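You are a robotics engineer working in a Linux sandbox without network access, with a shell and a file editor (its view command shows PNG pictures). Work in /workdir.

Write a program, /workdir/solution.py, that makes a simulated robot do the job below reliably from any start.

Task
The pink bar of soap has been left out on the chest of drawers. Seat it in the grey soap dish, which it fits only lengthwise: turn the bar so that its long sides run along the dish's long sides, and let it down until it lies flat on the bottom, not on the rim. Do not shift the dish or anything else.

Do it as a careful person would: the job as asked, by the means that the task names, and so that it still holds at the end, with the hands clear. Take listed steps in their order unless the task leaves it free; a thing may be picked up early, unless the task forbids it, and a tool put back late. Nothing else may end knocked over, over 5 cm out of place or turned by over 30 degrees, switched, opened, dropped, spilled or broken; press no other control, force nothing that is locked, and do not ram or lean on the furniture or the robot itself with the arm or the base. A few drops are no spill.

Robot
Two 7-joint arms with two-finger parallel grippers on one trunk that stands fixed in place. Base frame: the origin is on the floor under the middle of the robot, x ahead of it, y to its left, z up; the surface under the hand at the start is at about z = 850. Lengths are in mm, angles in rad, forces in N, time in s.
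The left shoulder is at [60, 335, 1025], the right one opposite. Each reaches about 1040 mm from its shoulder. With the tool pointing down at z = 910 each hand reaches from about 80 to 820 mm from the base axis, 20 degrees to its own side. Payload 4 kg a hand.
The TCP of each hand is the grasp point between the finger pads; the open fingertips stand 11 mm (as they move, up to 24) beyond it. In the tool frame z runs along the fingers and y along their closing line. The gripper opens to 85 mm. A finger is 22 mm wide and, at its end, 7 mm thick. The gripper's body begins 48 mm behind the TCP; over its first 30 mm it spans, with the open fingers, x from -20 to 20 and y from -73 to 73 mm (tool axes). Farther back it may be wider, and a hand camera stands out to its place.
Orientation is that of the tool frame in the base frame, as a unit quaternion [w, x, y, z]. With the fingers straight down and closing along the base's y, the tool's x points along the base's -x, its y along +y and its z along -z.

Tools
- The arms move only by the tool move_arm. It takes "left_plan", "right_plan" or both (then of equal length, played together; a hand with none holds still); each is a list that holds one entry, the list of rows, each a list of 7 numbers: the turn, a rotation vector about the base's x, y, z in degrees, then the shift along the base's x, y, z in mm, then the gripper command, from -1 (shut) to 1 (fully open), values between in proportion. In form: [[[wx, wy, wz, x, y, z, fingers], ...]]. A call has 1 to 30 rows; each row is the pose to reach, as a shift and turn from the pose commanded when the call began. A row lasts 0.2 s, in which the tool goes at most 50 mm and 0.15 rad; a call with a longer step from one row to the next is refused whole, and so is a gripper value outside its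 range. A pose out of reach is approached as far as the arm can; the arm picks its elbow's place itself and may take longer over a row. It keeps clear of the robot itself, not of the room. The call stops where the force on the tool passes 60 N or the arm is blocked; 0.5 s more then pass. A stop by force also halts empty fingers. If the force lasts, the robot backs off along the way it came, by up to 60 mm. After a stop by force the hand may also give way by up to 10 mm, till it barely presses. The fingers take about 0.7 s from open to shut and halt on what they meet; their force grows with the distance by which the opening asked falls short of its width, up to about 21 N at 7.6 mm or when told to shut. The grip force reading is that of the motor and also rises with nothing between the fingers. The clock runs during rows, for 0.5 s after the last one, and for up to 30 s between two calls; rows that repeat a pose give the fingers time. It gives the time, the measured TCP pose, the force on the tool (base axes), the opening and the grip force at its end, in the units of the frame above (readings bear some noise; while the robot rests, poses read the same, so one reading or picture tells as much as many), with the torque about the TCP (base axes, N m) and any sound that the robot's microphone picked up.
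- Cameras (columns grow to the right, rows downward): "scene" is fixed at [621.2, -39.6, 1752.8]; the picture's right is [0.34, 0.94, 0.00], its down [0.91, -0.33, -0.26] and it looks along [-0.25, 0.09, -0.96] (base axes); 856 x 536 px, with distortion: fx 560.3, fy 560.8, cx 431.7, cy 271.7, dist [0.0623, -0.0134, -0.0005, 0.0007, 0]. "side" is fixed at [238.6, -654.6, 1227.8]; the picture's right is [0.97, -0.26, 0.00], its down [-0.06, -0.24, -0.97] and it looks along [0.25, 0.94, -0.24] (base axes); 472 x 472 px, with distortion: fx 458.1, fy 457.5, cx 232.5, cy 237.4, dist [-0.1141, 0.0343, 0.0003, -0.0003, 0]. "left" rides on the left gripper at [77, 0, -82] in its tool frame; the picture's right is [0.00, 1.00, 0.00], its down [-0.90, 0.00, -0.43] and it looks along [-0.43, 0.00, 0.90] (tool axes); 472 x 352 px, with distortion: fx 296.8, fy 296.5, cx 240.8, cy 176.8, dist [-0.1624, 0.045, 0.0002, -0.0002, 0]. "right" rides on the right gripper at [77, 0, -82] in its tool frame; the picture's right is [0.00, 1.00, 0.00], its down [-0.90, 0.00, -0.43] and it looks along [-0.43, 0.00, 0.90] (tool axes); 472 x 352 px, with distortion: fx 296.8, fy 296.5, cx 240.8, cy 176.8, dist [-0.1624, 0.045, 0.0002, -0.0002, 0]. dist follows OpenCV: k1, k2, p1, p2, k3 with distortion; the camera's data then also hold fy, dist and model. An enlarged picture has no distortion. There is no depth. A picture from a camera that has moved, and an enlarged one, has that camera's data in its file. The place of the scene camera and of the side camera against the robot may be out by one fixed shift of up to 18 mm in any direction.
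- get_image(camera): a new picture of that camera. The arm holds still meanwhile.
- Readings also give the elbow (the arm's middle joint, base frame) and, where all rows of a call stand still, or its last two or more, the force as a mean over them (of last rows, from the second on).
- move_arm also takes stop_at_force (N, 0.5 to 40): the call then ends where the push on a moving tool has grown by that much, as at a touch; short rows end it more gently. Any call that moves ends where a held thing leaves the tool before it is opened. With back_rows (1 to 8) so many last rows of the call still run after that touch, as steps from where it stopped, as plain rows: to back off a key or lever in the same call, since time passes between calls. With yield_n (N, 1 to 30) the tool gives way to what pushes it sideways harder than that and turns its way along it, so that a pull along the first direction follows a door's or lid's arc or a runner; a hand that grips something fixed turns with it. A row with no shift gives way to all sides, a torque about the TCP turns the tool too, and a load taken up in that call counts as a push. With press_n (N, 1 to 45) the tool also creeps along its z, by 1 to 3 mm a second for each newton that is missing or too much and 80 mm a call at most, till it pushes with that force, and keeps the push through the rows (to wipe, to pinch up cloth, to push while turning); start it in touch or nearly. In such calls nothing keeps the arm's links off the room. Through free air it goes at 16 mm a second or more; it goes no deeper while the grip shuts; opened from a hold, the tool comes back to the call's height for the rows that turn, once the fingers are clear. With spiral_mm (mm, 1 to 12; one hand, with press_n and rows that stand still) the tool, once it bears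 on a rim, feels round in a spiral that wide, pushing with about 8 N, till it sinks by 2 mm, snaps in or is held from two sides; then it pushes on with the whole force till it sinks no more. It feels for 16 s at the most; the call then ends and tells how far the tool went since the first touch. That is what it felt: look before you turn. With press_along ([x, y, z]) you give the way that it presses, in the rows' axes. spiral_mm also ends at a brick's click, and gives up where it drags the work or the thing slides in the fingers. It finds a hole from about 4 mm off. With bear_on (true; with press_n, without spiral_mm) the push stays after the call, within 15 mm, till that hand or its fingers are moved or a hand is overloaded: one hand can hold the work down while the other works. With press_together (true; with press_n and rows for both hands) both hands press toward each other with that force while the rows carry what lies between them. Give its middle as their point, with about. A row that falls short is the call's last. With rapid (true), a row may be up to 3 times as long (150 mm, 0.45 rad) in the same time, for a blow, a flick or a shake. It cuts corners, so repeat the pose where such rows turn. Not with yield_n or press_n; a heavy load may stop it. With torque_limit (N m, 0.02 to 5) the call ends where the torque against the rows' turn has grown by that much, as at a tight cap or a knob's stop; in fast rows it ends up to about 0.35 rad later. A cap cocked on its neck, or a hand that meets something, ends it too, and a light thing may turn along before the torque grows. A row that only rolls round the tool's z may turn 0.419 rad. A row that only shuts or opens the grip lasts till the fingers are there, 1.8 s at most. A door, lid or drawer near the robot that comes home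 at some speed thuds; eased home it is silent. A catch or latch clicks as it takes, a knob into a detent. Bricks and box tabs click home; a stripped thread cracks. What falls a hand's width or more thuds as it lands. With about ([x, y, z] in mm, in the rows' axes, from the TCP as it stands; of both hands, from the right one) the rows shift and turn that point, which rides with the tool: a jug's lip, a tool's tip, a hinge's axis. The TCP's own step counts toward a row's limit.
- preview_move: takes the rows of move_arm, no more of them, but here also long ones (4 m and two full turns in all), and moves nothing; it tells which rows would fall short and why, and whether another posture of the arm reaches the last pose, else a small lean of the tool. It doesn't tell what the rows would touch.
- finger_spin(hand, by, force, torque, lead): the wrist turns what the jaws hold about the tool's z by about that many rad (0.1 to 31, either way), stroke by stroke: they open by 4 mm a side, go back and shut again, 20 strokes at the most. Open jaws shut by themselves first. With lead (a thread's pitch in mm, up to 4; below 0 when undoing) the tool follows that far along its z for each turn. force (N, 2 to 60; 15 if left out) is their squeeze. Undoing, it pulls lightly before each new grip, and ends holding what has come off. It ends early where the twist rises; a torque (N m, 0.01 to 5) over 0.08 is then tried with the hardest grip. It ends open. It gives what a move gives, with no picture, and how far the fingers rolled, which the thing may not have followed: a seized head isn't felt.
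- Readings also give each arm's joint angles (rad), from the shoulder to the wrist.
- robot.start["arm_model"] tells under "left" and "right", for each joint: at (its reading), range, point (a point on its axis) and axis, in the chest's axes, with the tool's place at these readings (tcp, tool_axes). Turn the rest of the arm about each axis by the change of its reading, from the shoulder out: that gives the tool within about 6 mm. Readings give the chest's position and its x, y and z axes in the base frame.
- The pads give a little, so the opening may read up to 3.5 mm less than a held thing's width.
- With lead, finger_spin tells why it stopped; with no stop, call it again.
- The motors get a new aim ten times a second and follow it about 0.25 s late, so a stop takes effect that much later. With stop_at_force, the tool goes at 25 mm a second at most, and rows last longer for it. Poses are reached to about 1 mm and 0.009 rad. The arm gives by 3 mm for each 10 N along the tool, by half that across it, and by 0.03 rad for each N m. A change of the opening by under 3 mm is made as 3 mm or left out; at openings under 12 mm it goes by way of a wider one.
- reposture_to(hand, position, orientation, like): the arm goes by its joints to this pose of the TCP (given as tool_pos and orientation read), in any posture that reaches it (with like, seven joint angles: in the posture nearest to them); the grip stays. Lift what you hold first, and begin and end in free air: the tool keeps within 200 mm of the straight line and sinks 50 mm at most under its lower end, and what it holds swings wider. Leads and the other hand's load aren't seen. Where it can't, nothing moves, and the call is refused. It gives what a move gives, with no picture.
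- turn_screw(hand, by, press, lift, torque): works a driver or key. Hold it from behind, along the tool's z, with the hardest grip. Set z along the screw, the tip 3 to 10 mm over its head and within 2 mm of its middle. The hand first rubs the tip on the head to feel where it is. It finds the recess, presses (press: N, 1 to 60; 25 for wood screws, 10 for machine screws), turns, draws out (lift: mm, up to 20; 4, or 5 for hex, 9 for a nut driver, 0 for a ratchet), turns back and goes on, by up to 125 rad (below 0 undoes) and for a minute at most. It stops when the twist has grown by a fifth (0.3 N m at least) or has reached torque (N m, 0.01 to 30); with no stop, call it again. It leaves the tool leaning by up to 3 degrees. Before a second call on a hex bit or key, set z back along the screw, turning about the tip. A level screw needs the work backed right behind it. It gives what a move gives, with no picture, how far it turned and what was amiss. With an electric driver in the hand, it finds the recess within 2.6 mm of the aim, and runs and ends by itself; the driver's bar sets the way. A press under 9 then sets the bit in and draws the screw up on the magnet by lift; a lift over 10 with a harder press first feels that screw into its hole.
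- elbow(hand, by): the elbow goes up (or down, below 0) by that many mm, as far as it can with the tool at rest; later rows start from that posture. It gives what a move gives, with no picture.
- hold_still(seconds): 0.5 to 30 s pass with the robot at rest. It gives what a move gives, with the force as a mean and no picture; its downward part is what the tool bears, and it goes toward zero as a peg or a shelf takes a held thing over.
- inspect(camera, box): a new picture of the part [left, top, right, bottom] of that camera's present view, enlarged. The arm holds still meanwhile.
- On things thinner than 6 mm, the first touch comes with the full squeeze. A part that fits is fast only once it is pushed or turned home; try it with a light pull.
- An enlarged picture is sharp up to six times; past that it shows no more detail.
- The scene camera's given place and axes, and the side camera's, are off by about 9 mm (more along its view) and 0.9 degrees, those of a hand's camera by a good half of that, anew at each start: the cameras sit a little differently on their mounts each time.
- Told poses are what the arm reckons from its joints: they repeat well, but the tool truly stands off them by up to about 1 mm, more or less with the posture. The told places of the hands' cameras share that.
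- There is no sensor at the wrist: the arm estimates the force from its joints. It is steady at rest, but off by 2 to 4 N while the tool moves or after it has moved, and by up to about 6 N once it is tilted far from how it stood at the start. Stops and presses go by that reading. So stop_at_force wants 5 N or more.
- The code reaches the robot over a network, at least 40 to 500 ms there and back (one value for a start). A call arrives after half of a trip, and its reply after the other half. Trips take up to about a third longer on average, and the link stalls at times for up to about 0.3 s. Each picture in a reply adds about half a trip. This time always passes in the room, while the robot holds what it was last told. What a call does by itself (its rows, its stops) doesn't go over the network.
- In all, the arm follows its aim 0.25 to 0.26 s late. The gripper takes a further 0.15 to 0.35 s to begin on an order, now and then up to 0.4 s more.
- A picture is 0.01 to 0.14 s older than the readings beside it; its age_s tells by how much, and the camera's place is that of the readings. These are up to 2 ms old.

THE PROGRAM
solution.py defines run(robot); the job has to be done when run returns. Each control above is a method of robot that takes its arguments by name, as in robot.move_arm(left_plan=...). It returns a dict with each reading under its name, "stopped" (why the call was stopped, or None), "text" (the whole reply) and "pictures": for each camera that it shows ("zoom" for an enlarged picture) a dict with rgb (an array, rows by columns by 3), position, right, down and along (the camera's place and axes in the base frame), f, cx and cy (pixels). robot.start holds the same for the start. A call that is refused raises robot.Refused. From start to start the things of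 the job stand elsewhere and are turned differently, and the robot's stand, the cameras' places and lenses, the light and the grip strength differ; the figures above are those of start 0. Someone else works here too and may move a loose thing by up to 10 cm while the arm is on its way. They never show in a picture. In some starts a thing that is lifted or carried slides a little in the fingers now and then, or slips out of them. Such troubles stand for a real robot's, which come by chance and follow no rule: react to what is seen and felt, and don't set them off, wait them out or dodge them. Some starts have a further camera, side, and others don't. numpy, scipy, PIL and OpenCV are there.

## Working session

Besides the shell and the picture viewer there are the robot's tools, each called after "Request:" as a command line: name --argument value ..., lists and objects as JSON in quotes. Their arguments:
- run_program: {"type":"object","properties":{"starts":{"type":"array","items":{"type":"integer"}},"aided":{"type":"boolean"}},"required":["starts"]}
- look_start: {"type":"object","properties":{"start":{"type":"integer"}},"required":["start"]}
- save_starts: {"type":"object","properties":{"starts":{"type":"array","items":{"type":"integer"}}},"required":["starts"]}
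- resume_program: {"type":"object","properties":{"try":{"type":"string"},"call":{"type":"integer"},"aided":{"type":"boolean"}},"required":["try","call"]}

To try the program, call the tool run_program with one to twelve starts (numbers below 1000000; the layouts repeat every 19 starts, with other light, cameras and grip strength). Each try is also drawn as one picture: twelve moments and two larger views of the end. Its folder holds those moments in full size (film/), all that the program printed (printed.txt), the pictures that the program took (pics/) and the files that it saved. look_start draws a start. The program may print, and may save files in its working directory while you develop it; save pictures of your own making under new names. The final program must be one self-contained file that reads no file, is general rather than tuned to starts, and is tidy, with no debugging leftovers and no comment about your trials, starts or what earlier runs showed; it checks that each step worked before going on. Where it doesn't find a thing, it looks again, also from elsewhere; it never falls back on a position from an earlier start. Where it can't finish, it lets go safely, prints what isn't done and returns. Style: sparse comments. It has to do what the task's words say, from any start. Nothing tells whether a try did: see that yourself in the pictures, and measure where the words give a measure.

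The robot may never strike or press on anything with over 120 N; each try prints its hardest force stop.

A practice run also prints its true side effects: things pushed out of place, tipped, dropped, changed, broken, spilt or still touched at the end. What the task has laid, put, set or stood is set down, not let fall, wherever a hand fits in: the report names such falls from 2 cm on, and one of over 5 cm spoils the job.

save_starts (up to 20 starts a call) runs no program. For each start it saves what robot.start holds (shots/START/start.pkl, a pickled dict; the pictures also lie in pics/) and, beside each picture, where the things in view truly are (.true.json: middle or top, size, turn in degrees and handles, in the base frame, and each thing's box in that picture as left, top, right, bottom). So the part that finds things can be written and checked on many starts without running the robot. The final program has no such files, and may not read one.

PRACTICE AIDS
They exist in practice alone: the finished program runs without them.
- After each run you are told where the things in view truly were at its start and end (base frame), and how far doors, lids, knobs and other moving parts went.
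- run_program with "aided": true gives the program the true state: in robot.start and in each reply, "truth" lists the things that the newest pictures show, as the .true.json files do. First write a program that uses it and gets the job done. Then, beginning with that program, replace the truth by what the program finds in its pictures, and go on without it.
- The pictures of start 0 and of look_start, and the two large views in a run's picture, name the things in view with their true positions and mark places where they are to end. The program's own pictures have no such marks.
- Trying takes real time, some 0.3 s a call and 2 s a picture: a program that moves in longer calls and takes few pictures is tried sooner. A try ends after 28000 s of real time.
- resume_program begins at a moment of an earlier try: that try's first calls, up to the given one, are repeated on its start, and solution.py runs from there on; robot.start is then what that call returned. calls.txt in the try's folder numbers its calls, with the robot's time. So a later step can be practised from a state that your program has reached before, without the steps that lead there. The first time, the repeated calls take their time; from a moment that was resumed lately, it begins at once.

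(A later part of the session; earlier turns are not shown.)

Request:
run_program --starts '[2023,2024,2025,2026,2027,2028,2029,2030,2031,2032]'

```text
start 2023: the program ran to its end; ended at 74 s after 60 calls; force stops 0; side effects: none; picture: runs/042_start2023/film.png
truly, at the start (base frame, mm): bar of soap middle [667.0, 71.0, 865.0], turned -17.0 degrees; soap dish middle [652.0, -50.0, 862.0], turned 90.0 degrees; mini oven temperature dial middle [383.0, 209.0, 1042.0], turned to -0.0 degrees (shut 0.0, open 270.0); mini oven timer dial middle [383.0, 209.0, 944.0], turned to 0.0 degrees (shut 0.0, open 270.0); mini oven door middle [397.0, 429.0, 993.0], turned to -0.0 degrees (shut 0.0, open 88.0); polymer clay heart middle [521.0, -15.0, 857.0], turned -100.0 degrees; small baking tin middle [522.0, -50.0, 857.0], turned 90.0 degrees; polymer clay bear middle [523.0, -85.0, 857.0], turned -100.0 degrees; top chest drawer middle [510.0, 200.0, 721.0], slid to 0.0 (shut 0.0, open 393.0); mini oven plug middle [838.0, 0.0, 1050.0], turned -90.0 degrees; mini oven cord middle [793.0, 73.0, 890.0]
truly, at the end (base frame, mm): bar of soap middle [653.0, -49.0, 874.0], turned -89.0 degrees; soap dish middle [652.0, -50.0, 862.0], turned 90.0 degrees; mini oven door middle [397.0, 429.0, 993.0], turned to -0.0 degrees (shut 0.0, open 88.0); dial middle [722.0, -180.0, 898.0], turned to 0.0 degrees (shut 0.0, open 355.0); mini oven temperature dial middle [383.0, 209.0, 1042.0], turned to -0.0 degrees (shut 0.0, open 270.0); kitchen timer middle [722.0, -180.0, 867.0], turned -90.0 degrees; mini oven plug middle [838.0, 0.0, 1050.0], turned -90.0 degrees; polymer clay bear middle [523.0, -85.0, 857.0], turned -100.0 degrees; small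 baking tin middle [522.0, -50.0, 857.0], turned 90.0 degrees; mini oven timer dial middle [383.0, 209.0, 944.0], turned to 0.0 degrees (shut 0.0, open 270.0); polymer clay heart middle [521.0, -15.0, 857.0], turned -100.0 degrees; mini oven cord middle [793.0, 73.0, 890.0]
truly, parts that move: mini oven temperature dial turns from 0 (shut) to 270 (open) degrees: -0 at the start, -0 to -0 on the way, -0 at the end; mini oven timer dial turns from 0 (shut) to 270 (open) degrees: 0 at the start, 0 to 0 on the way, 0 at the end; mini oven door turns from 0 (shut) to 88 (open) degrees: -0 at the start, -0 to -0 on the way, -0 at the end; top chest drawer slides from 0 (shut) to 393 (open) mm: 0 at the start, 0 to 0 on the way, 0 at the end; dial turns from 0 (shut) to 355 (open) degrees: 0 at the start, 0 to 0 on the way, 0 at the end; second chest drawer slides from 0 (shut) to 393 (open) mm: 0 at the start, 0 to 0 on the way, 0 at the end
The bar of soap lies flat in the dish.

start 2024: the program ran to its end; ended at 72 s after 56 calls; force stops 0; side effects: none; picture: runs/042_start2024/film.png
truly, at the start (base frame, mm): bar of soap middle [424.0, 156.0, 865.0], turned 100.0 degrees; soap dish middle [578.0, -8.0, 862.0], turned 142.0 degrees; mini oven temperature dial middle [333.0, 259.0, 1042.0], turned to -0.0 degrees (shut 0.0, open 270.0); mini oven timer dial middle [333.0, 259.0, 944.0], turned to 0.0 degrees (shut 0.0, open 270.0); dial middle [570.0, -130.0, 898.0], turned to 0.0 degrees (shut 0.0, open 355.0); kitchen timer middle [570.0, -130.0, 867.0], turned -90.0 degrees; polymer clay bear middle [371.0, -35.0, 857.0], turned -100.0 degrees; mini oven door middle [347.0, 479.0, 993.0], turned to -0.0 degrees (shut 0.0, open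 88.0); small baking tin middle [370.0, 0.0, 857.0], turned 90.0 degrees; polymer clay heart middle [369.0, 35.0, 857.0], turned -100.0 degrees; mini oven plug middle [788.0, 50.0, 1050.0], turned -90.0 degrees; mini oven cord middle [743.0, 123.0, 890.0]
truly, at the end (base frame, mm): bar of soap middle [579.0, -6.0, 874.0], turned 142.0 degrees; soap dish middle [578.0, -8.0, 862.0], turned 142.0 degrees; mini oven temperature dial middle [333.0, 259.0, 1042.0], turned to -0.0 degrees (shut 0.0, open 270.0); mini oven door middle [347.0, 479.0, 993.0], turned to -0.0 degrees (shut 0.0, open 88.0); dial middle [570.0, -130.0, 898.0], turned to 0.0 degrees (shut 0.0, open 355.0); kitchen timer middle [570.0, -130.0, 867.0], turned -90.0 degrees; mini oven timer dial middle [333.0, 259.0, 944.0], turned to 0.0 degrees (shut 0.0, open 270.0); mini oven plug middle [788.0, 50.0, 1050.0], turned -90.0 degrees; polymer clay bear middle [371.0, -35.0, 857.0], turned -100.0 degrees; small baking tin middle [370.0, 0.0, 857.0], turned 90.0 degrees; polymer clay heart middle [369.0, 35.0, 857.0], turned -100.0 degrees
truly, parts that move: mini oven temperature dial turns from 0 (shut) to 270 (open) degrees: -0 at the start, -0 to -0 on the way, -0 at the end; mini oven timer dial turns from 0 (shut) to 270 (open) degrees: 0 at the start, 0 to 0 on the way, 0 at the end; dial turns from 0 (shut) to 355 (open) degrees: 0 at the start, 0 to 0 on the way, 0 at the end; mini oven door turns from 0 (shut) to 88 (open) degrees: -0 at the start, -0 to -0 on the way, -0 at the end; top chest drawer slides from 0 (shut) to 393 (open) mm: 0 at the start, 0 to 0 on the way, 0 at the end; second chest drawer slides from 0 (shut) to 393 (open) mm: 0 at the start, 0 to 0 on the way, 0 at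 the end
The bar of soap lies flat in the dish.

start 2025: the program ran to its end; ended at 90 s after 76 calls; force stops 0; side effects: none; picture: runs/042_start2025/film.png
truly, at the start (base frame, mm): bar of soap middle [381.0, 122.0, 865.0], turned 130.0 degrees; soap dish middle [595.0, -48.0, 862.0], turned 14.0 degrees; mini oven temperature dial middle [333.0, 208.0, 1042.0], turned to -0.0 degrees (shut 0.0, open 270.0); mini oven timer dial middle [333.0, 208.0, 944.0], turned to 0.0 degrees (shut 0.0, open 270.0); mini oven door middle [347.0, 429.0, 993.0], turned to -0.0 degrees (shut 0.0, open 88.0); polymer clay bear middle [401.0, -115.0, 857.0], turned -100.0 degrees; polymer clay heart middle [399.0, -45.0, 857.0], turned -100.0 degrees; small baking tin middle [400.0, -80.0, 857.0], turned 90.0 degrees; dial middle [600.0, -210.0, 898.0], turned to 0.0 degrees (shut 0.0, open 355.0); kitchen timer middle [600.0, -210.0, 867.0], turned -90.0 degrees; top chest drawer middle [460.0, 200.0, 721.0], slid to 0.0 (shut 0.0, open 393.0); mini oven plug middle [788.0, 0.0, 1050.0], turned -90.0 degrees; mini oven cord middle [743.0, 72.0, 890.0]
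truly, at the end (base frame, mm): bar of soap middle [595.0, -44.0, 874.0], turned -166.0 degrees; soap dish middle [595.0, -47.0, 862.0], turned 14.0 degrees; mini oven door middle [347.0, 429.0, 993.0], turned to -0.0 degrees (shut 0.0, open 88.0); dial middle [600.0, -210.0, 898.0], turned to 0.0 degrees (shut 0.0, open 355.0); mini oven temperature dial middle [333.0, 208.0, 1042.0], turned to -0.0 degrees (shut 0.0, open 270.0); kitchen timer middle [600.0, -210.0, 867.0], turned -90.0 degrees; mini oven plug middle [788.0, 0.0, 1050.0], turned -90.0 degrees; mini oven timer dial middle [333.0, 208.0, 944.0], turned to 0.0 degrees (shut 0.0, open 270.0); polymer clay bear middle [401.0, -115.0, 857.0], turned -100.0 degrees; small baking tin middle [400.0, -80.0, 857.0], turned 90.0 degrees; polymer clay heart middle [399.0, -45.0, 857.0], turned -100.0 degrees; mini oven cord middle [743.0, 72.0, 890.0]
truly, parts that move: mini oven temperature dial turns from 0 (shut) to 270 (open) degrees: -0 at the start, -0 to -0 on the way, -0 at the end; mini oven timer dial turns from 0 (shut) to 270 (open) degrees: 0 at the start, 0 to 0 on the way, 0 at the end; mini oven door turns from 0 (shut) to 88 (open) degrees: -0 at the start, -0 to -0 on the way, -0 at the end; dial turns from 0 (shut) to 355 (open) degrees: 0 at the start, 0 to 0 on the way, 0 at the end; top chest drawer slides from 0 (shut) to 393 (open) mm: 0 at the start, 0 to 0 on the way, 0 at the end; second chest drawer slides from 0 (shut) to 393 (open) mm: 0 at the start, 0 to 0 on the way, 0 at the end
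Setback: the bar is no longer where it was.
The bar of soap lies flat in the dish.

start 2026: the program ran to its end; ended at 66 s after 57 calls; force stops 0; side effects: none; picture: runs/042_start2026/film.png
truly, at the start (base frame, mm): bar of soap middle [424.0, 98.0, 865.0], turned -149.0 degrees; soap dish middle [582.0, 16.0, 862.0], turned 144.0 degrees; mini oven temperature dial middle [333.0, 209.0, 1042.0], turned to -0.0 degrees (shut 0.0, open 270.0); dial middle [539.0, -180.0, 898.0], turned to 0.0 degrees (shut 0.0, open 355.0); mini oven timer dial middle [333.0, 209.0, 944.0], turned to 0.0 degrees (shut 0.0, open 270.0); kitchen timer middle [539.0, -180.0, 867.0], turned -90.0 degrees; polymer clay bear middle [340.0, -85.0, 857.0], turned -100.0 degrees; small baking tin middle [339.0, -50.0, 857.0], turned 90.0 degrees; polymer clay heart middle [338.0, -15.0, 857.0], turned -100.0 degrees; mini oven door middle [347.0, 429.0, 993.0], turned to -0.0 degrees (shut 0.0, open 88.0); mini oven plug middle [788.0, 0.0, 1050.0], turned -90.0 degrees; mini oven cord middle [743.0, 73.0, 890.0]
truly, at the end (base frame, mm): bar of soap middle [583.0, 17.0, 874.0], turned 144.0 degrees; soap dish middle [582.0, 16.0, 862.0], turned 144.0 degrees; mini oven door middle [347.0, 429.0, 993.0], turned to -0.0 degrees (shut 0.0, open 88.0); dial middle [539.0, -180.0, 898.0], turned to 0.0 degrees (shut 0.0, open 355.0); mini oven temperature dial middle [333.0, 209.0, 1042.0], turned to -0.0 degrees (shut 0.0, open 270.0); kitchen timer middle [539.0, -180.0, 867.0], turned -90.0 degrees; mini oven plug middle [788.0, 0.0, 1050.0], turned -90.0 degrees; mini oven timer dial middle [333.0, 209.0, 944.0], turned to 0.0 degrees (shut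 0.0, open 270.0); polymer clay bear middle [340.0, -85.0, 857.0], turned -100.0 degrees; small baking tin middle [339.0, -50.0, 857.0], turned 90.0 degrees; polymer clay heart middle [338.0, -15.0, 857.0], turned -100.0 degrees; mini oven cord middle [743.0, 73.0, 890.0]
truly, parts that move: mini oven temperature dial turns from 0 (shut) to 270 (open) degrees: -0 at the start, -0 to -0 on the way, -0 at the end; dial turns from 0 (shut) to 355 (open) degrees: 0 at the start, 0 to 0 on the way, 0 at the end; mini oven timer dial turns from 0 (shut) to 270 (open) degrees: 0 at the start, 0 to 0 on the way, 0 at the end; mini oven door turns from 0 (shut) to 88 (open) degrees: -0 at the start, -0 to -0 on the way, -0 at the end; top chest drawer slides from 0 (shut) to 393 (open) mm: 0 at the start, 0 to 0 on the way, 0 at the end; second chest drawer slides from 0 (shut) to 393 (open) mm: 0 at the start, 0 to 0 on the way, 0 at the end
The bar of soap lies flat in the dish.

start 2027: the program ran to its end; ended at 84 s after 60 calls; force stops 0; side effects: none; picture: runs/042_start2027/film.png
truly, at the start (base frame, mm): bar of soap middle [403.0, 73.0, 865.0], turned -49.0 degrees; soap dish middle [567.0, 46.0, 862.0], turned -27.0 degrees; mini oven temperature dial middle [383.0, 158.0, 1042.0], turned to -0.0 degrees (shut 0.0, open 270.0); mini oven timer dial middle [383.0, 158.0, 944.0], turned to 0.0 degrees (shut 0.0, open 270.0); polymer clay bear middle [399.0, -135.0, 857.0], turned -100.0 degrees; small baking tin middle [398.0, -100.0, 857.0], turned 90.0 degrees; polymer clay heart middle [397.0, -65.0, 857.0], turned -100.0 degrees; dial middle [598.0, -230.0, 898.0], turned to 0.0 degrees (shut 0.0, open 355.0); mini oven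 door middle [397.0, 379.0, 993.0], turned to -0.0 degrees (shut 0.0, open 88.0); kitchen timer middle [598.0, -230.0, 867.0], turned -90.0 degrees
truly, at the end (base frame, mm): bar of soap middle [568.0, 46.0, 874.0], turned -27.0 degrees; soap dish middle [567.0, 46.0, 862.0], turned -27.0 degrees; mini oven door middle [397.0, 379.0, 993.0], turned to -0.0 degrees (shut 0.0, open 88.0); dial middle [598.0, -230.0, 898.0], turned to 0.0 degrees (shut 0.0, open 355.0); kitchen timer middle [598.0, -230.0, 867.0], turned -90.0 degrees; polymer clay bear middle [399.0, -135.0, 857.0], turned -100.0 degrees; mini oven temperature dial middle [383.0, 158.0, 1042.0], turned to -0.0 degrees (shut 0.0, open 270.0); polymer clay heart middle [397.0, -65.0, 857.0], turned -100.0 degrees; small baking tin middle [398.0, -100.0, 857.0], turned 90.0 degrees; mini oven timer dial middle [383.0, 158.0, 944.0], turned to 0.0 degrees (shut 0.0, open 270.0); mini oven cord middle [793.0, 22.0, 890.0]
truly, parts that move: mini oven temperature dial turns from 0 (shut) to 270 (open) degrees: -0 at the start, -0 to -0 on the way, -0 at the end; mini oven timer dial turns from 0 (shut) to 270 (open) degrees: 0 at the start, 0 to 0 on the way, 0 at the end; dial turns from 0 (shut) to 355 (open) degrees: 0 at the start, 0 to 0 on the way, 0 at the end; mini oven door turns from 0 (shut) to 88 (open) degrees: -0 at the start, -0 to -0 on the way, -0 at the end; top chest drawer slides from 0 (shut) to 393 (open) mm: 0 at the start, 0 to 0 on the way, 0 at the end; second chest drawer slides from 0 (shut) to 393 (open) mm: 0 at the start, 0 to 0 on the way, 0 at the end
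The bar of soap lies flat in the dish.

start 2028: the program ran to its end; ended at 106 s after 76 calls; force stops 0; side effects: none; picture: runs/042_start2028/film.png
truly, at the start (base frame, mm): bar of soap middle [506.0, 113.0, 865.0], turned 10.0 degrees; soap dish middle [578.0, -22.0, 862.0], turned -167.0 degrees; mini oven temperature dial middle [333.0, 258.0, 1042.0], turned to -0.0 degrees (shut 0.0, open 270.0); mini oven timer dial middle [333.0, 258.0, 944.0], turned to 0.0 degrees (shut 0.0, open 270.0); dial middle [600.0, -166.0, 898.0], turned to 0.0 degrees (shut 0.0, open 355.0); polymer clay bear middle [401.0, -71.0, 857.0], turned -100.0 degrees; small baking tin middle [400.0, -36.0, 857.0], turned 90.0 degrees; polymer clay heart middle [399.0, -1.0, 857.0], turned -100.0 degrees; kitchen timer middle [600.0, -166.0, 867.0], turned -90.0 degrees; mini oven door middle [347.0, 479.0, 993.0], turned to -0.0 degrees (shut 0.0, open 88.0); mini oven plug middle [788.0, 50.0, 1050.0], turned -90.0 degrees
truly, at the end (base frame, mm): bar of soap middle [579.0, -27.0, 874.0], turned 14.0 degrees; soap dish middle [578.0, -22.0, 862.0], turned -167.0 degrees; mini oven temperature dial middle [333.0, 258.0, 1042.0], turned to -0.0 degrees (shut 0.0, open 270.0); mini oven door middle [347.0, 479.0, 993.0], turned to -0.0 degrees (shut 0.0, open 88.0); dial middle [600.0, -166.0, 898.0], turned to 0.0 degrees (shut 0.0, open 355.0); kitchen timer middle [600.0, -166.0, 867.0], turned -90.0 degrees; mini oven timer dial middle [333.0, 258.0, 944.0], turned to 0.0 degrees (shut 0.0, open 270.0); polymer clay bear middle [401.0, -71.0, 857.0], turned -100.0 degrees; mini oven plug middle [788.0, 50.0, 1050.0], turned -90.0 degrees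; small baking tin middle [400.0, -36.0, 857.0], turned 90.0 degrees; polymer clay heart middle [399.0, -1.0, 857.0], turned -100.0 degrees; plug middle [729.0, -450.0, 873.0], turned -90.0 degrees
truly, parts that move: mini oven temperature dial turns from 0 (shut) to 270 (open) degrees: -0 at the start, -0 to -0 on the way, -0 at the end; mini oven timer dial turns from 0 (shut) to 270 (open) degrees: 0 at the start, 0 to 0 on the way, 0 at the end; dial turns from 0 (shut) to 355 (open) degrees: 0 at the start, 0 to 0 on the way, 0 at the end; mini oven door turns from 0 (shut) to 88 (open) degrees: -0 at the start, -0 to -0 on the way, -0 at the end; top chest drawer slides from 0 (shut) to 393 (open) mm: 0 at the start, 0 to 0 on the way, 0 at the end; second chest drawer slides from 0 (shut) to 393 (open) mm: 0 at the start, 0 to 0 on the way, 0 at the end
Setback: the bar is no longer where it was.
The bar of soap lies flat in the dish.

start 2029: the program ran to its end; ended at 81 s after 61 calls; force stops 0; side effects: none; picture: runs/042_start2029/film.png
truly, at the start (base frame, mm): bar of soap middle [326.0, 98.0, 865.0], turned 165.0 degrees; soap dish middle [698.0, -99.0, 862.0], turned 25.0 degrees; mini oven temperature dial middle [333.0, 208.0, 1042.0], turned to -0.0 degrees (shut 0.0, open 270.0); polymer clay bear middle [401.0, -117.0, 857.0], turned -100.0 degrees; mini oven timer dial middle [333.0, 208.0, 944.0], turned to 0.0 degrees (shut 0.0, open 270.0); small baking tin middle [400.0, -82.0, 857.0], turned 90.0 degrees; polymer clay heart middle [399.0, -47.0, 857.0], turned -100.0 degrees; dial middle [600.0, -212.0, 898.0], turned to 0.0 degrees (shut 0.0, open 355.0); kitchen timer middle [600.0, -212.0, 867.0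], turned -90.0 degrees; mini oven door middle [347.0, 429.0, 993.0], turned to -0.0 degrees (shut 0.0, open 88.0); mini oven plug middle [788.0, 0.0, 1050.0], turned -90.0 degrees; mini oven cord middle [743.0, 72.0, 890.0]
truly, at the end (base frame, mm): bar of soap middle [699.0, -101.0, 874.0], turned 25.0 degrees; soap dish middle [698.0, -99.0, 862.0], turned 25.0 degrees; mini oven door middle [347.0, 429.0, 993.0], turned to -0.0 degrees (shut 0.0, open 88.0); dial middle [600.0, -212.0, 898.0], turned to 0.0 degrees (shut 0.0, open 355.0); mini oven temperature dial middle [333.0, 208.0, 1042.0], turned to -0.0 degrees (shut 0.0, open 270.0); kitchen timer middle [600.0, -212.0, 867.0], turned -90.0 degrees; mini oven plug middle [788.0, 0.0, 1050.0], turned -90.0 degrees; mini oven timer dial middle [333.0, 208.0, 944.0], turned to 0.0 degrees (shut 0.0, open 270.0); plug middle [729.0, -500.0, 873.0], turned -90.0 degrees; polymer clay bear middle [401.0, -117.0, 857.0], turned -100.0 degrees; small baking tin middle [400.0, -82.0, 857.0], turned 90.0 degrees; polymer clay heart middle [399.0, -47.0, 857.0], turned -100.0 degrees
truly, parts that move: mini oven temperature dial turns from 0 (shut) to 270 (open) degrees: -0 at the start, -0 to -0 on the way, -0 at the end; mini oven timer dial turns from 0 (shut) to 270 (open) degrees: 0 at the start, 0 to 0 on the way, 0 at the end; dial turns from 0 (shut) to 355 (open) degrees: 0 at the start, 0 to 0 on the way, 0 at the end; mini oven door turns from 0 (shut) to 88 (open) degrees: -0 at the start, -0 to -0 on the way, -0 at the end; top chest drawer slides from 0 (shut) to 393 (open) mm: 0 at the start, 0 to 0 on the way, 0 at the end; second chest drawer slides from 0 (shut) to 393 (open) mm: 0 at the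 start, 0 to 0 on the way, 0 at the end
The bar of soap lies flat in the dish.

start 2030: the program ran to its end; ended at 106 s after 90 calls; force stops 0; side effects: none; picture: runs/042_start2030/film.png
truly, at the start (base frame, mm): bar of soap middle [370.0, 29.0, 865.0], turned 114.0 degrees; soap dish middle [648.0, -30.0, 862.0], turned 177.0 degrees; mini oven temperature dial middle [383.0, 159.0, 1042.0], turned to -0.0 degrees (shut 0.0, open 270.0); polymer clay bear middle [499.0, -135.0, 857.0], turned -100.0 degrees; mini oven timer dial middle [383.0, 159.0, 944.0], turned to 0.0 degrees (shut 0.0, open 270.0); small baking tin middle [498.0, -100.0, 857.0], turned 90.0 degrees; polymer clay heart middle [497.0, -65.0, 857.0], turned -100.0 degrees; mini oven door middle [397.0, 379.0, 993.0], turned to -0.0 degrees (shut 0.0, open 88.0); dial middle [698.0, -230.0, 898.0], turned to 0.0 degrees (shut 0.0, open 355.0); kitchen timer middle [698.0, -230.0, 867.0], turned -90.0 degrees; mini oven plug middle [838.0, -50.0, 1050.0], turned -90.0 degrees
truly, at the end (base frame, mm): bar of soap middle [646.0, -30.0, 874.0], turned 176.0 degrees; soap dish middle [648.0, -30.0, 862.0], turned 177.0 degrees; mini oven door middle [397.0, 379.0, 993.0], turned to -0.0 degrees (shut 0.0, open 88.0); dial middle [698.0, -230.0, 898.0], turned to 0.0 degrees (shut 0.0, open 355.0); mini oven plug middle [838.0, -50.0, 1050.0], turned -90.0 degrees; kitchen timer middle [698.0, -230.0, 867.0], turned -90.0 degrees; polymer clay bear middle [499.0, -135.0, 857.0], turned -100.0 degrees; mini oven temperature dial middle [383.0, 159.0, 1042.0], turned to -0.0 degrees (shut 0.0, open 270.0); small baking tin middle [498.0, -100.0, 857.0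], turned 90.0 degrees; polymer clay heart middle [497.0, -65.0, 857.0], turned -100.0 degrees; mini oven timer dial middle [383.0, 159.0, 944.0], turned to 0.0 degrees (shut 0.0, open 270.0); mini oven cord middle [793.0, 23.0, 890.0]
truly, parts that move: mini oven temperature dial turns from 0 (shut) to 270 (open) degrees: -0 at the start, -0 to -0 on the way, -0 at the end; mini oven timer dial turns from 0 (shut) to 270 (open) degrees: 0 at the start, 0 to 0 on the way, 0 at the end; mini oven door turns from 0 (shut) to 88 (open) degrees: -0 at the start, -0 to -0 on the way, -0 at the end; dial turns from 0 (shut) to 355 (open) degrees: 0 at the start, 0 to 0 on the way, 0 at the end; top chest drawer slides from 0 (shut) to 393 (open) mm: 0 at the start, 0 to 0 on the way, 0 at the end; second chest drawer slides from 0 (shut) to 393 (open) mm: 0 at the start, 0 to 0 on the way, 0 at the end
The bar of soap lies flat in the dish.

start 2031: the program ran to its end; ended at 70 s after 56 calls; force stops 0; side effects: none; picture: runs/042_start2031/film.png
truly, at the start (base frame, mm): bar of soap middle [505.0, 55.0, 865.0], turned 125.0 degrees; soap dish middle [663.0, -103.0, 862.0], turned 94.0 degrees; mini oven temperature dial middle [383.0, 159.0, 1042.0], turned to -0.0 degrees (shut 0.0, open 270.0); mini oven timer dial middle [383.0, 159.0, 944.0], turned to 0.0 degrees (shut 0.0, open 270.0); polymer clay bear middle [509.0, -135.0, 857.0], turned -100.0 degrees; small baking tin middle [508.0, -100.0, 857.0], turned 90.0 degrees; polymer clay heart middle [507.0, -65.0, 857.0], turned -100.0 degrees; mini oven door middle [397.0, 379.0, 993.0], turned to -0.0 degrees (shut 0.0, open 88.0); dial middle [708.0, -230.0, 898.0],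 turned to 0.0 degrees (shut 0.0, open 355.0); kitchen timer middle [708.0, -230.0, 867.0], turned -90.0 degrees
truly, at the end (base frame, mm): bar of soap middle [665.0, -102.0, 874.0], turned 94.0 degrees; soap dish middle [663.0, -103.0, 862.0], turned 94.0 degrees; mini oven door middle [397.0, 379.0, 993.0], turned to -0.0 degrees (shut 0.0, open 88.0); dial middle [708.0, -230.0, 898.0], turned to 0.0 degrees (shut 0.0, open 355.0); kitchen timer middle [708.0, -230.0, 867.0], turned -90.0 degrees; mini oven plug middle [838.0, -50.0, 1050.0], turned -90.0 degrees; mini oven temperature dial middle [383.0, 159.0, 1042.0], turned to -0.0 degrees (shut 0.0, open 270.0); polymer clay bear middle [509.0, -135.0, 857.0], turned -100.0 degrees; small baking tin middle [508.0, -100.0, 857.0], turned 90.0 degrees; polymer clay heart middle [507.0, -65.0, 857.0], turned -100.0 degrees; mini oven timer dial middle [383.0, 159.0, 944.0], turned to 0.0 degrees (shut 0.0, open 270.0); plug middle [779.0, -550.0, 873.0], turned -90.0 degrees; mini oven cord middle [793.0, 23.0, 890.0]
truly, parts that move: mini oven temperature dial turns from 0 (shut) to 270 (open) degrees: -0 at the start, -0 to -0 on the way, -0 at the end; mini oven timer dial turns from 0 (shut) to 270 (open) degrees: 0 at the start, 0 to 0 on the way, 0 at the end; mini oven door turns from 0 (shut) to 88 (open) degrees: -0 at the start, -0 to -0 on the way, -0 at the end; dial turns from 0 (shut) to 355 (open) degrees: 0 at the start, 0 to 0 on the way, 0 at the end; top chest drawer slides from 0 (shut) to 393 (open) mm: 0 at the start, 0 to 0 on the way, 0 at the end; second chest drawer slides from 0 (shut) to 393 (open) mm: 0 at the start, 0 to 0 on the way, 0 at the end
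The bar of soap lies flat in the dish.

start 2032: the program ran to its end; ended at 129 s after 86 calls; force stops 0; side effects: none; picture: runs/042_start2032/film.png
truly, at the start (base frame, mm): bar of soap middle [572.0, 102.0, 865.0], turned -4.0 degrees; soap dish middle [601.0, -12.0, 862.0], turned 103.0 degrees; mini oven temperature dial middle [333.0, 208.0, 1042.0], turned to -0.0 degrees (shut 0.0, open 270.0); mini oven timer dial middle [333.0, 208.0, 944.0], turned to 0.0 degrees (shut 0.0, open 270.0); dial middle [600.0, -156.0, 898.0], turned to 0.0 degrees (shut 0.0, open 355.0); polymer clay bear middle [401.0, -61.0, 857.0], turned -100.0 degrees; small baking tin middle [400.0, -26.0, 857.0], turned 90.0 degrees; kitchen timer middle [600.0, -156.0, 867.0], turned -90.0 degrees; polymer clay heart middle [399.0, 9.0, 857.0], turned -100.0 degrees; mini oven door middle [347.0, 429.0, 993.0], turned to -0.0 degrees (shut 0.0, open 88.0); mini oven plug middle [788.0, 0.0, 1050.0], turned -90.0 degrees; mini oven cord middle [743.0, 72.0, 890.0]
truly, at the end (base frame, mm): bar of soap middle [605.0, -11.0, 874.0], turned -77.0 degrees; soap dish middle [601.0, -12.0, 862.0], turned 103.0 degrees; mini oven door middle [347.0, 429.0, 993.0], turned to -0.0 degrees (shut 0.0, open 88.0); dial middle [600.0, -156.0, 898.0], turned to 0.0 degrees (shut 0.0, open 355.0); mini oven temperature dial middle [333.0, 208.0, 1042.0], turned to -0.0 degrees (shut 0.0, open 270.0); kitchen timer middle [600.0, -156.0, 867.0], turned -90.0 degrees; mini oven plug middle [788.0, 0.0, 1050.0], turned -90.0 degrees; mini oven timer dial middle [333.0, 208.0, 944.0], turned to 0.0 degrees (shut 0.0, open 270.0); polymer clay bear middle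 [401.0, -61.0, 857.0], turned -100.0 degrees; small baking tin middle [400.0, -26.0, 857.0], turned 90.0 degrees; polymer clay heart middle [399.0, 9.0, 857.0], turned -100.0 degrees; mini oven cord middle [743.0, 72.0, 890.0]
truly, parts that move: mini oven temperature dial turns from 0 (shut) to 270 (open) degrees: -0 at the start, -0 to -0 on the way, -0 at the end; mini oven timer dial turns from 0 (shut) to 270 (open) degrees: 0 at the start, 0 to 0 on the way, 0 at the end; dial turns from 0 (shut) to 355 (open) degrees: 0 at the start, 0 to 0 on the way, 0 at the end; mini oven door turns from 0 (shut) to 88 (open) degrees: -0 at the start, -0 to -0 on the way, -0 at the end; top chest drawer slides from 0 (shut) to 393 (open) mm: 0 at the start, 0 to 0 on the way, 0 at the end; second chest drawer slides from 0 (shut) to 393 (open) mm: 0 at the start, 0 to 0 on the way, 0 at the end
Setback: stopped in row 9 (right hand): the held thing left the tool; the commanded pose is now the measured one.
The bar of soap lies flat in the dish.
```

View /workdir/runs/041_start2020/film.png

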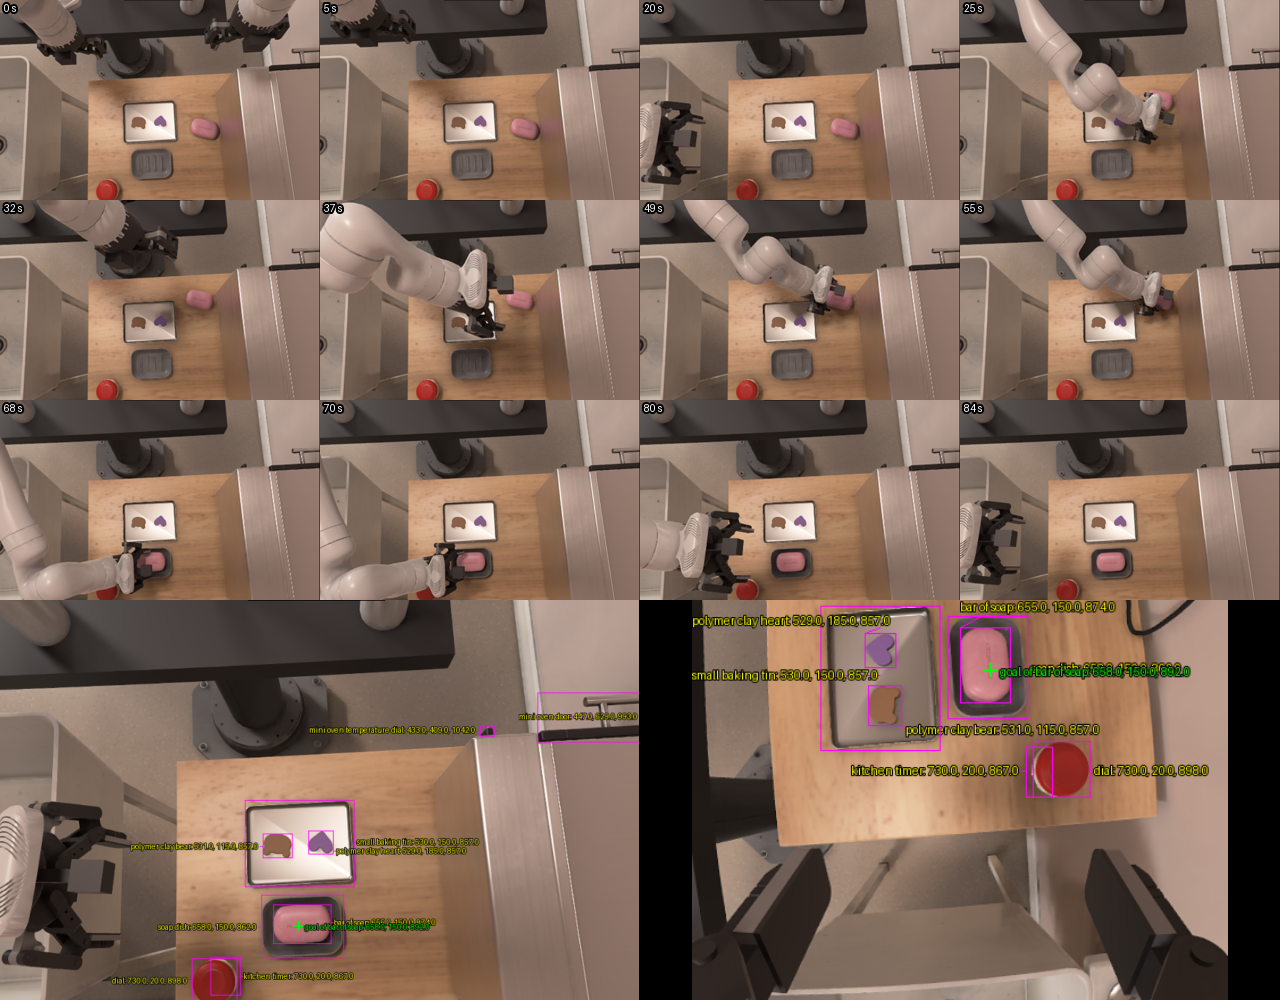

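```bash
cd /workdir && md5sum solution.py dev/safe_v3.py && python -m py_compile solution.py && echo compiled && grep -nE "open\(|truth|pickle|imwrite|\.save\(|imread" solution.py; wc -l solution.py
```

```text
e84f592665b2330fe975eed557a00b9d  solution.py
e84f592665b2330fe975eed557a00b9d  dev/safe_v3.py
compiled
1106 solution.py
```

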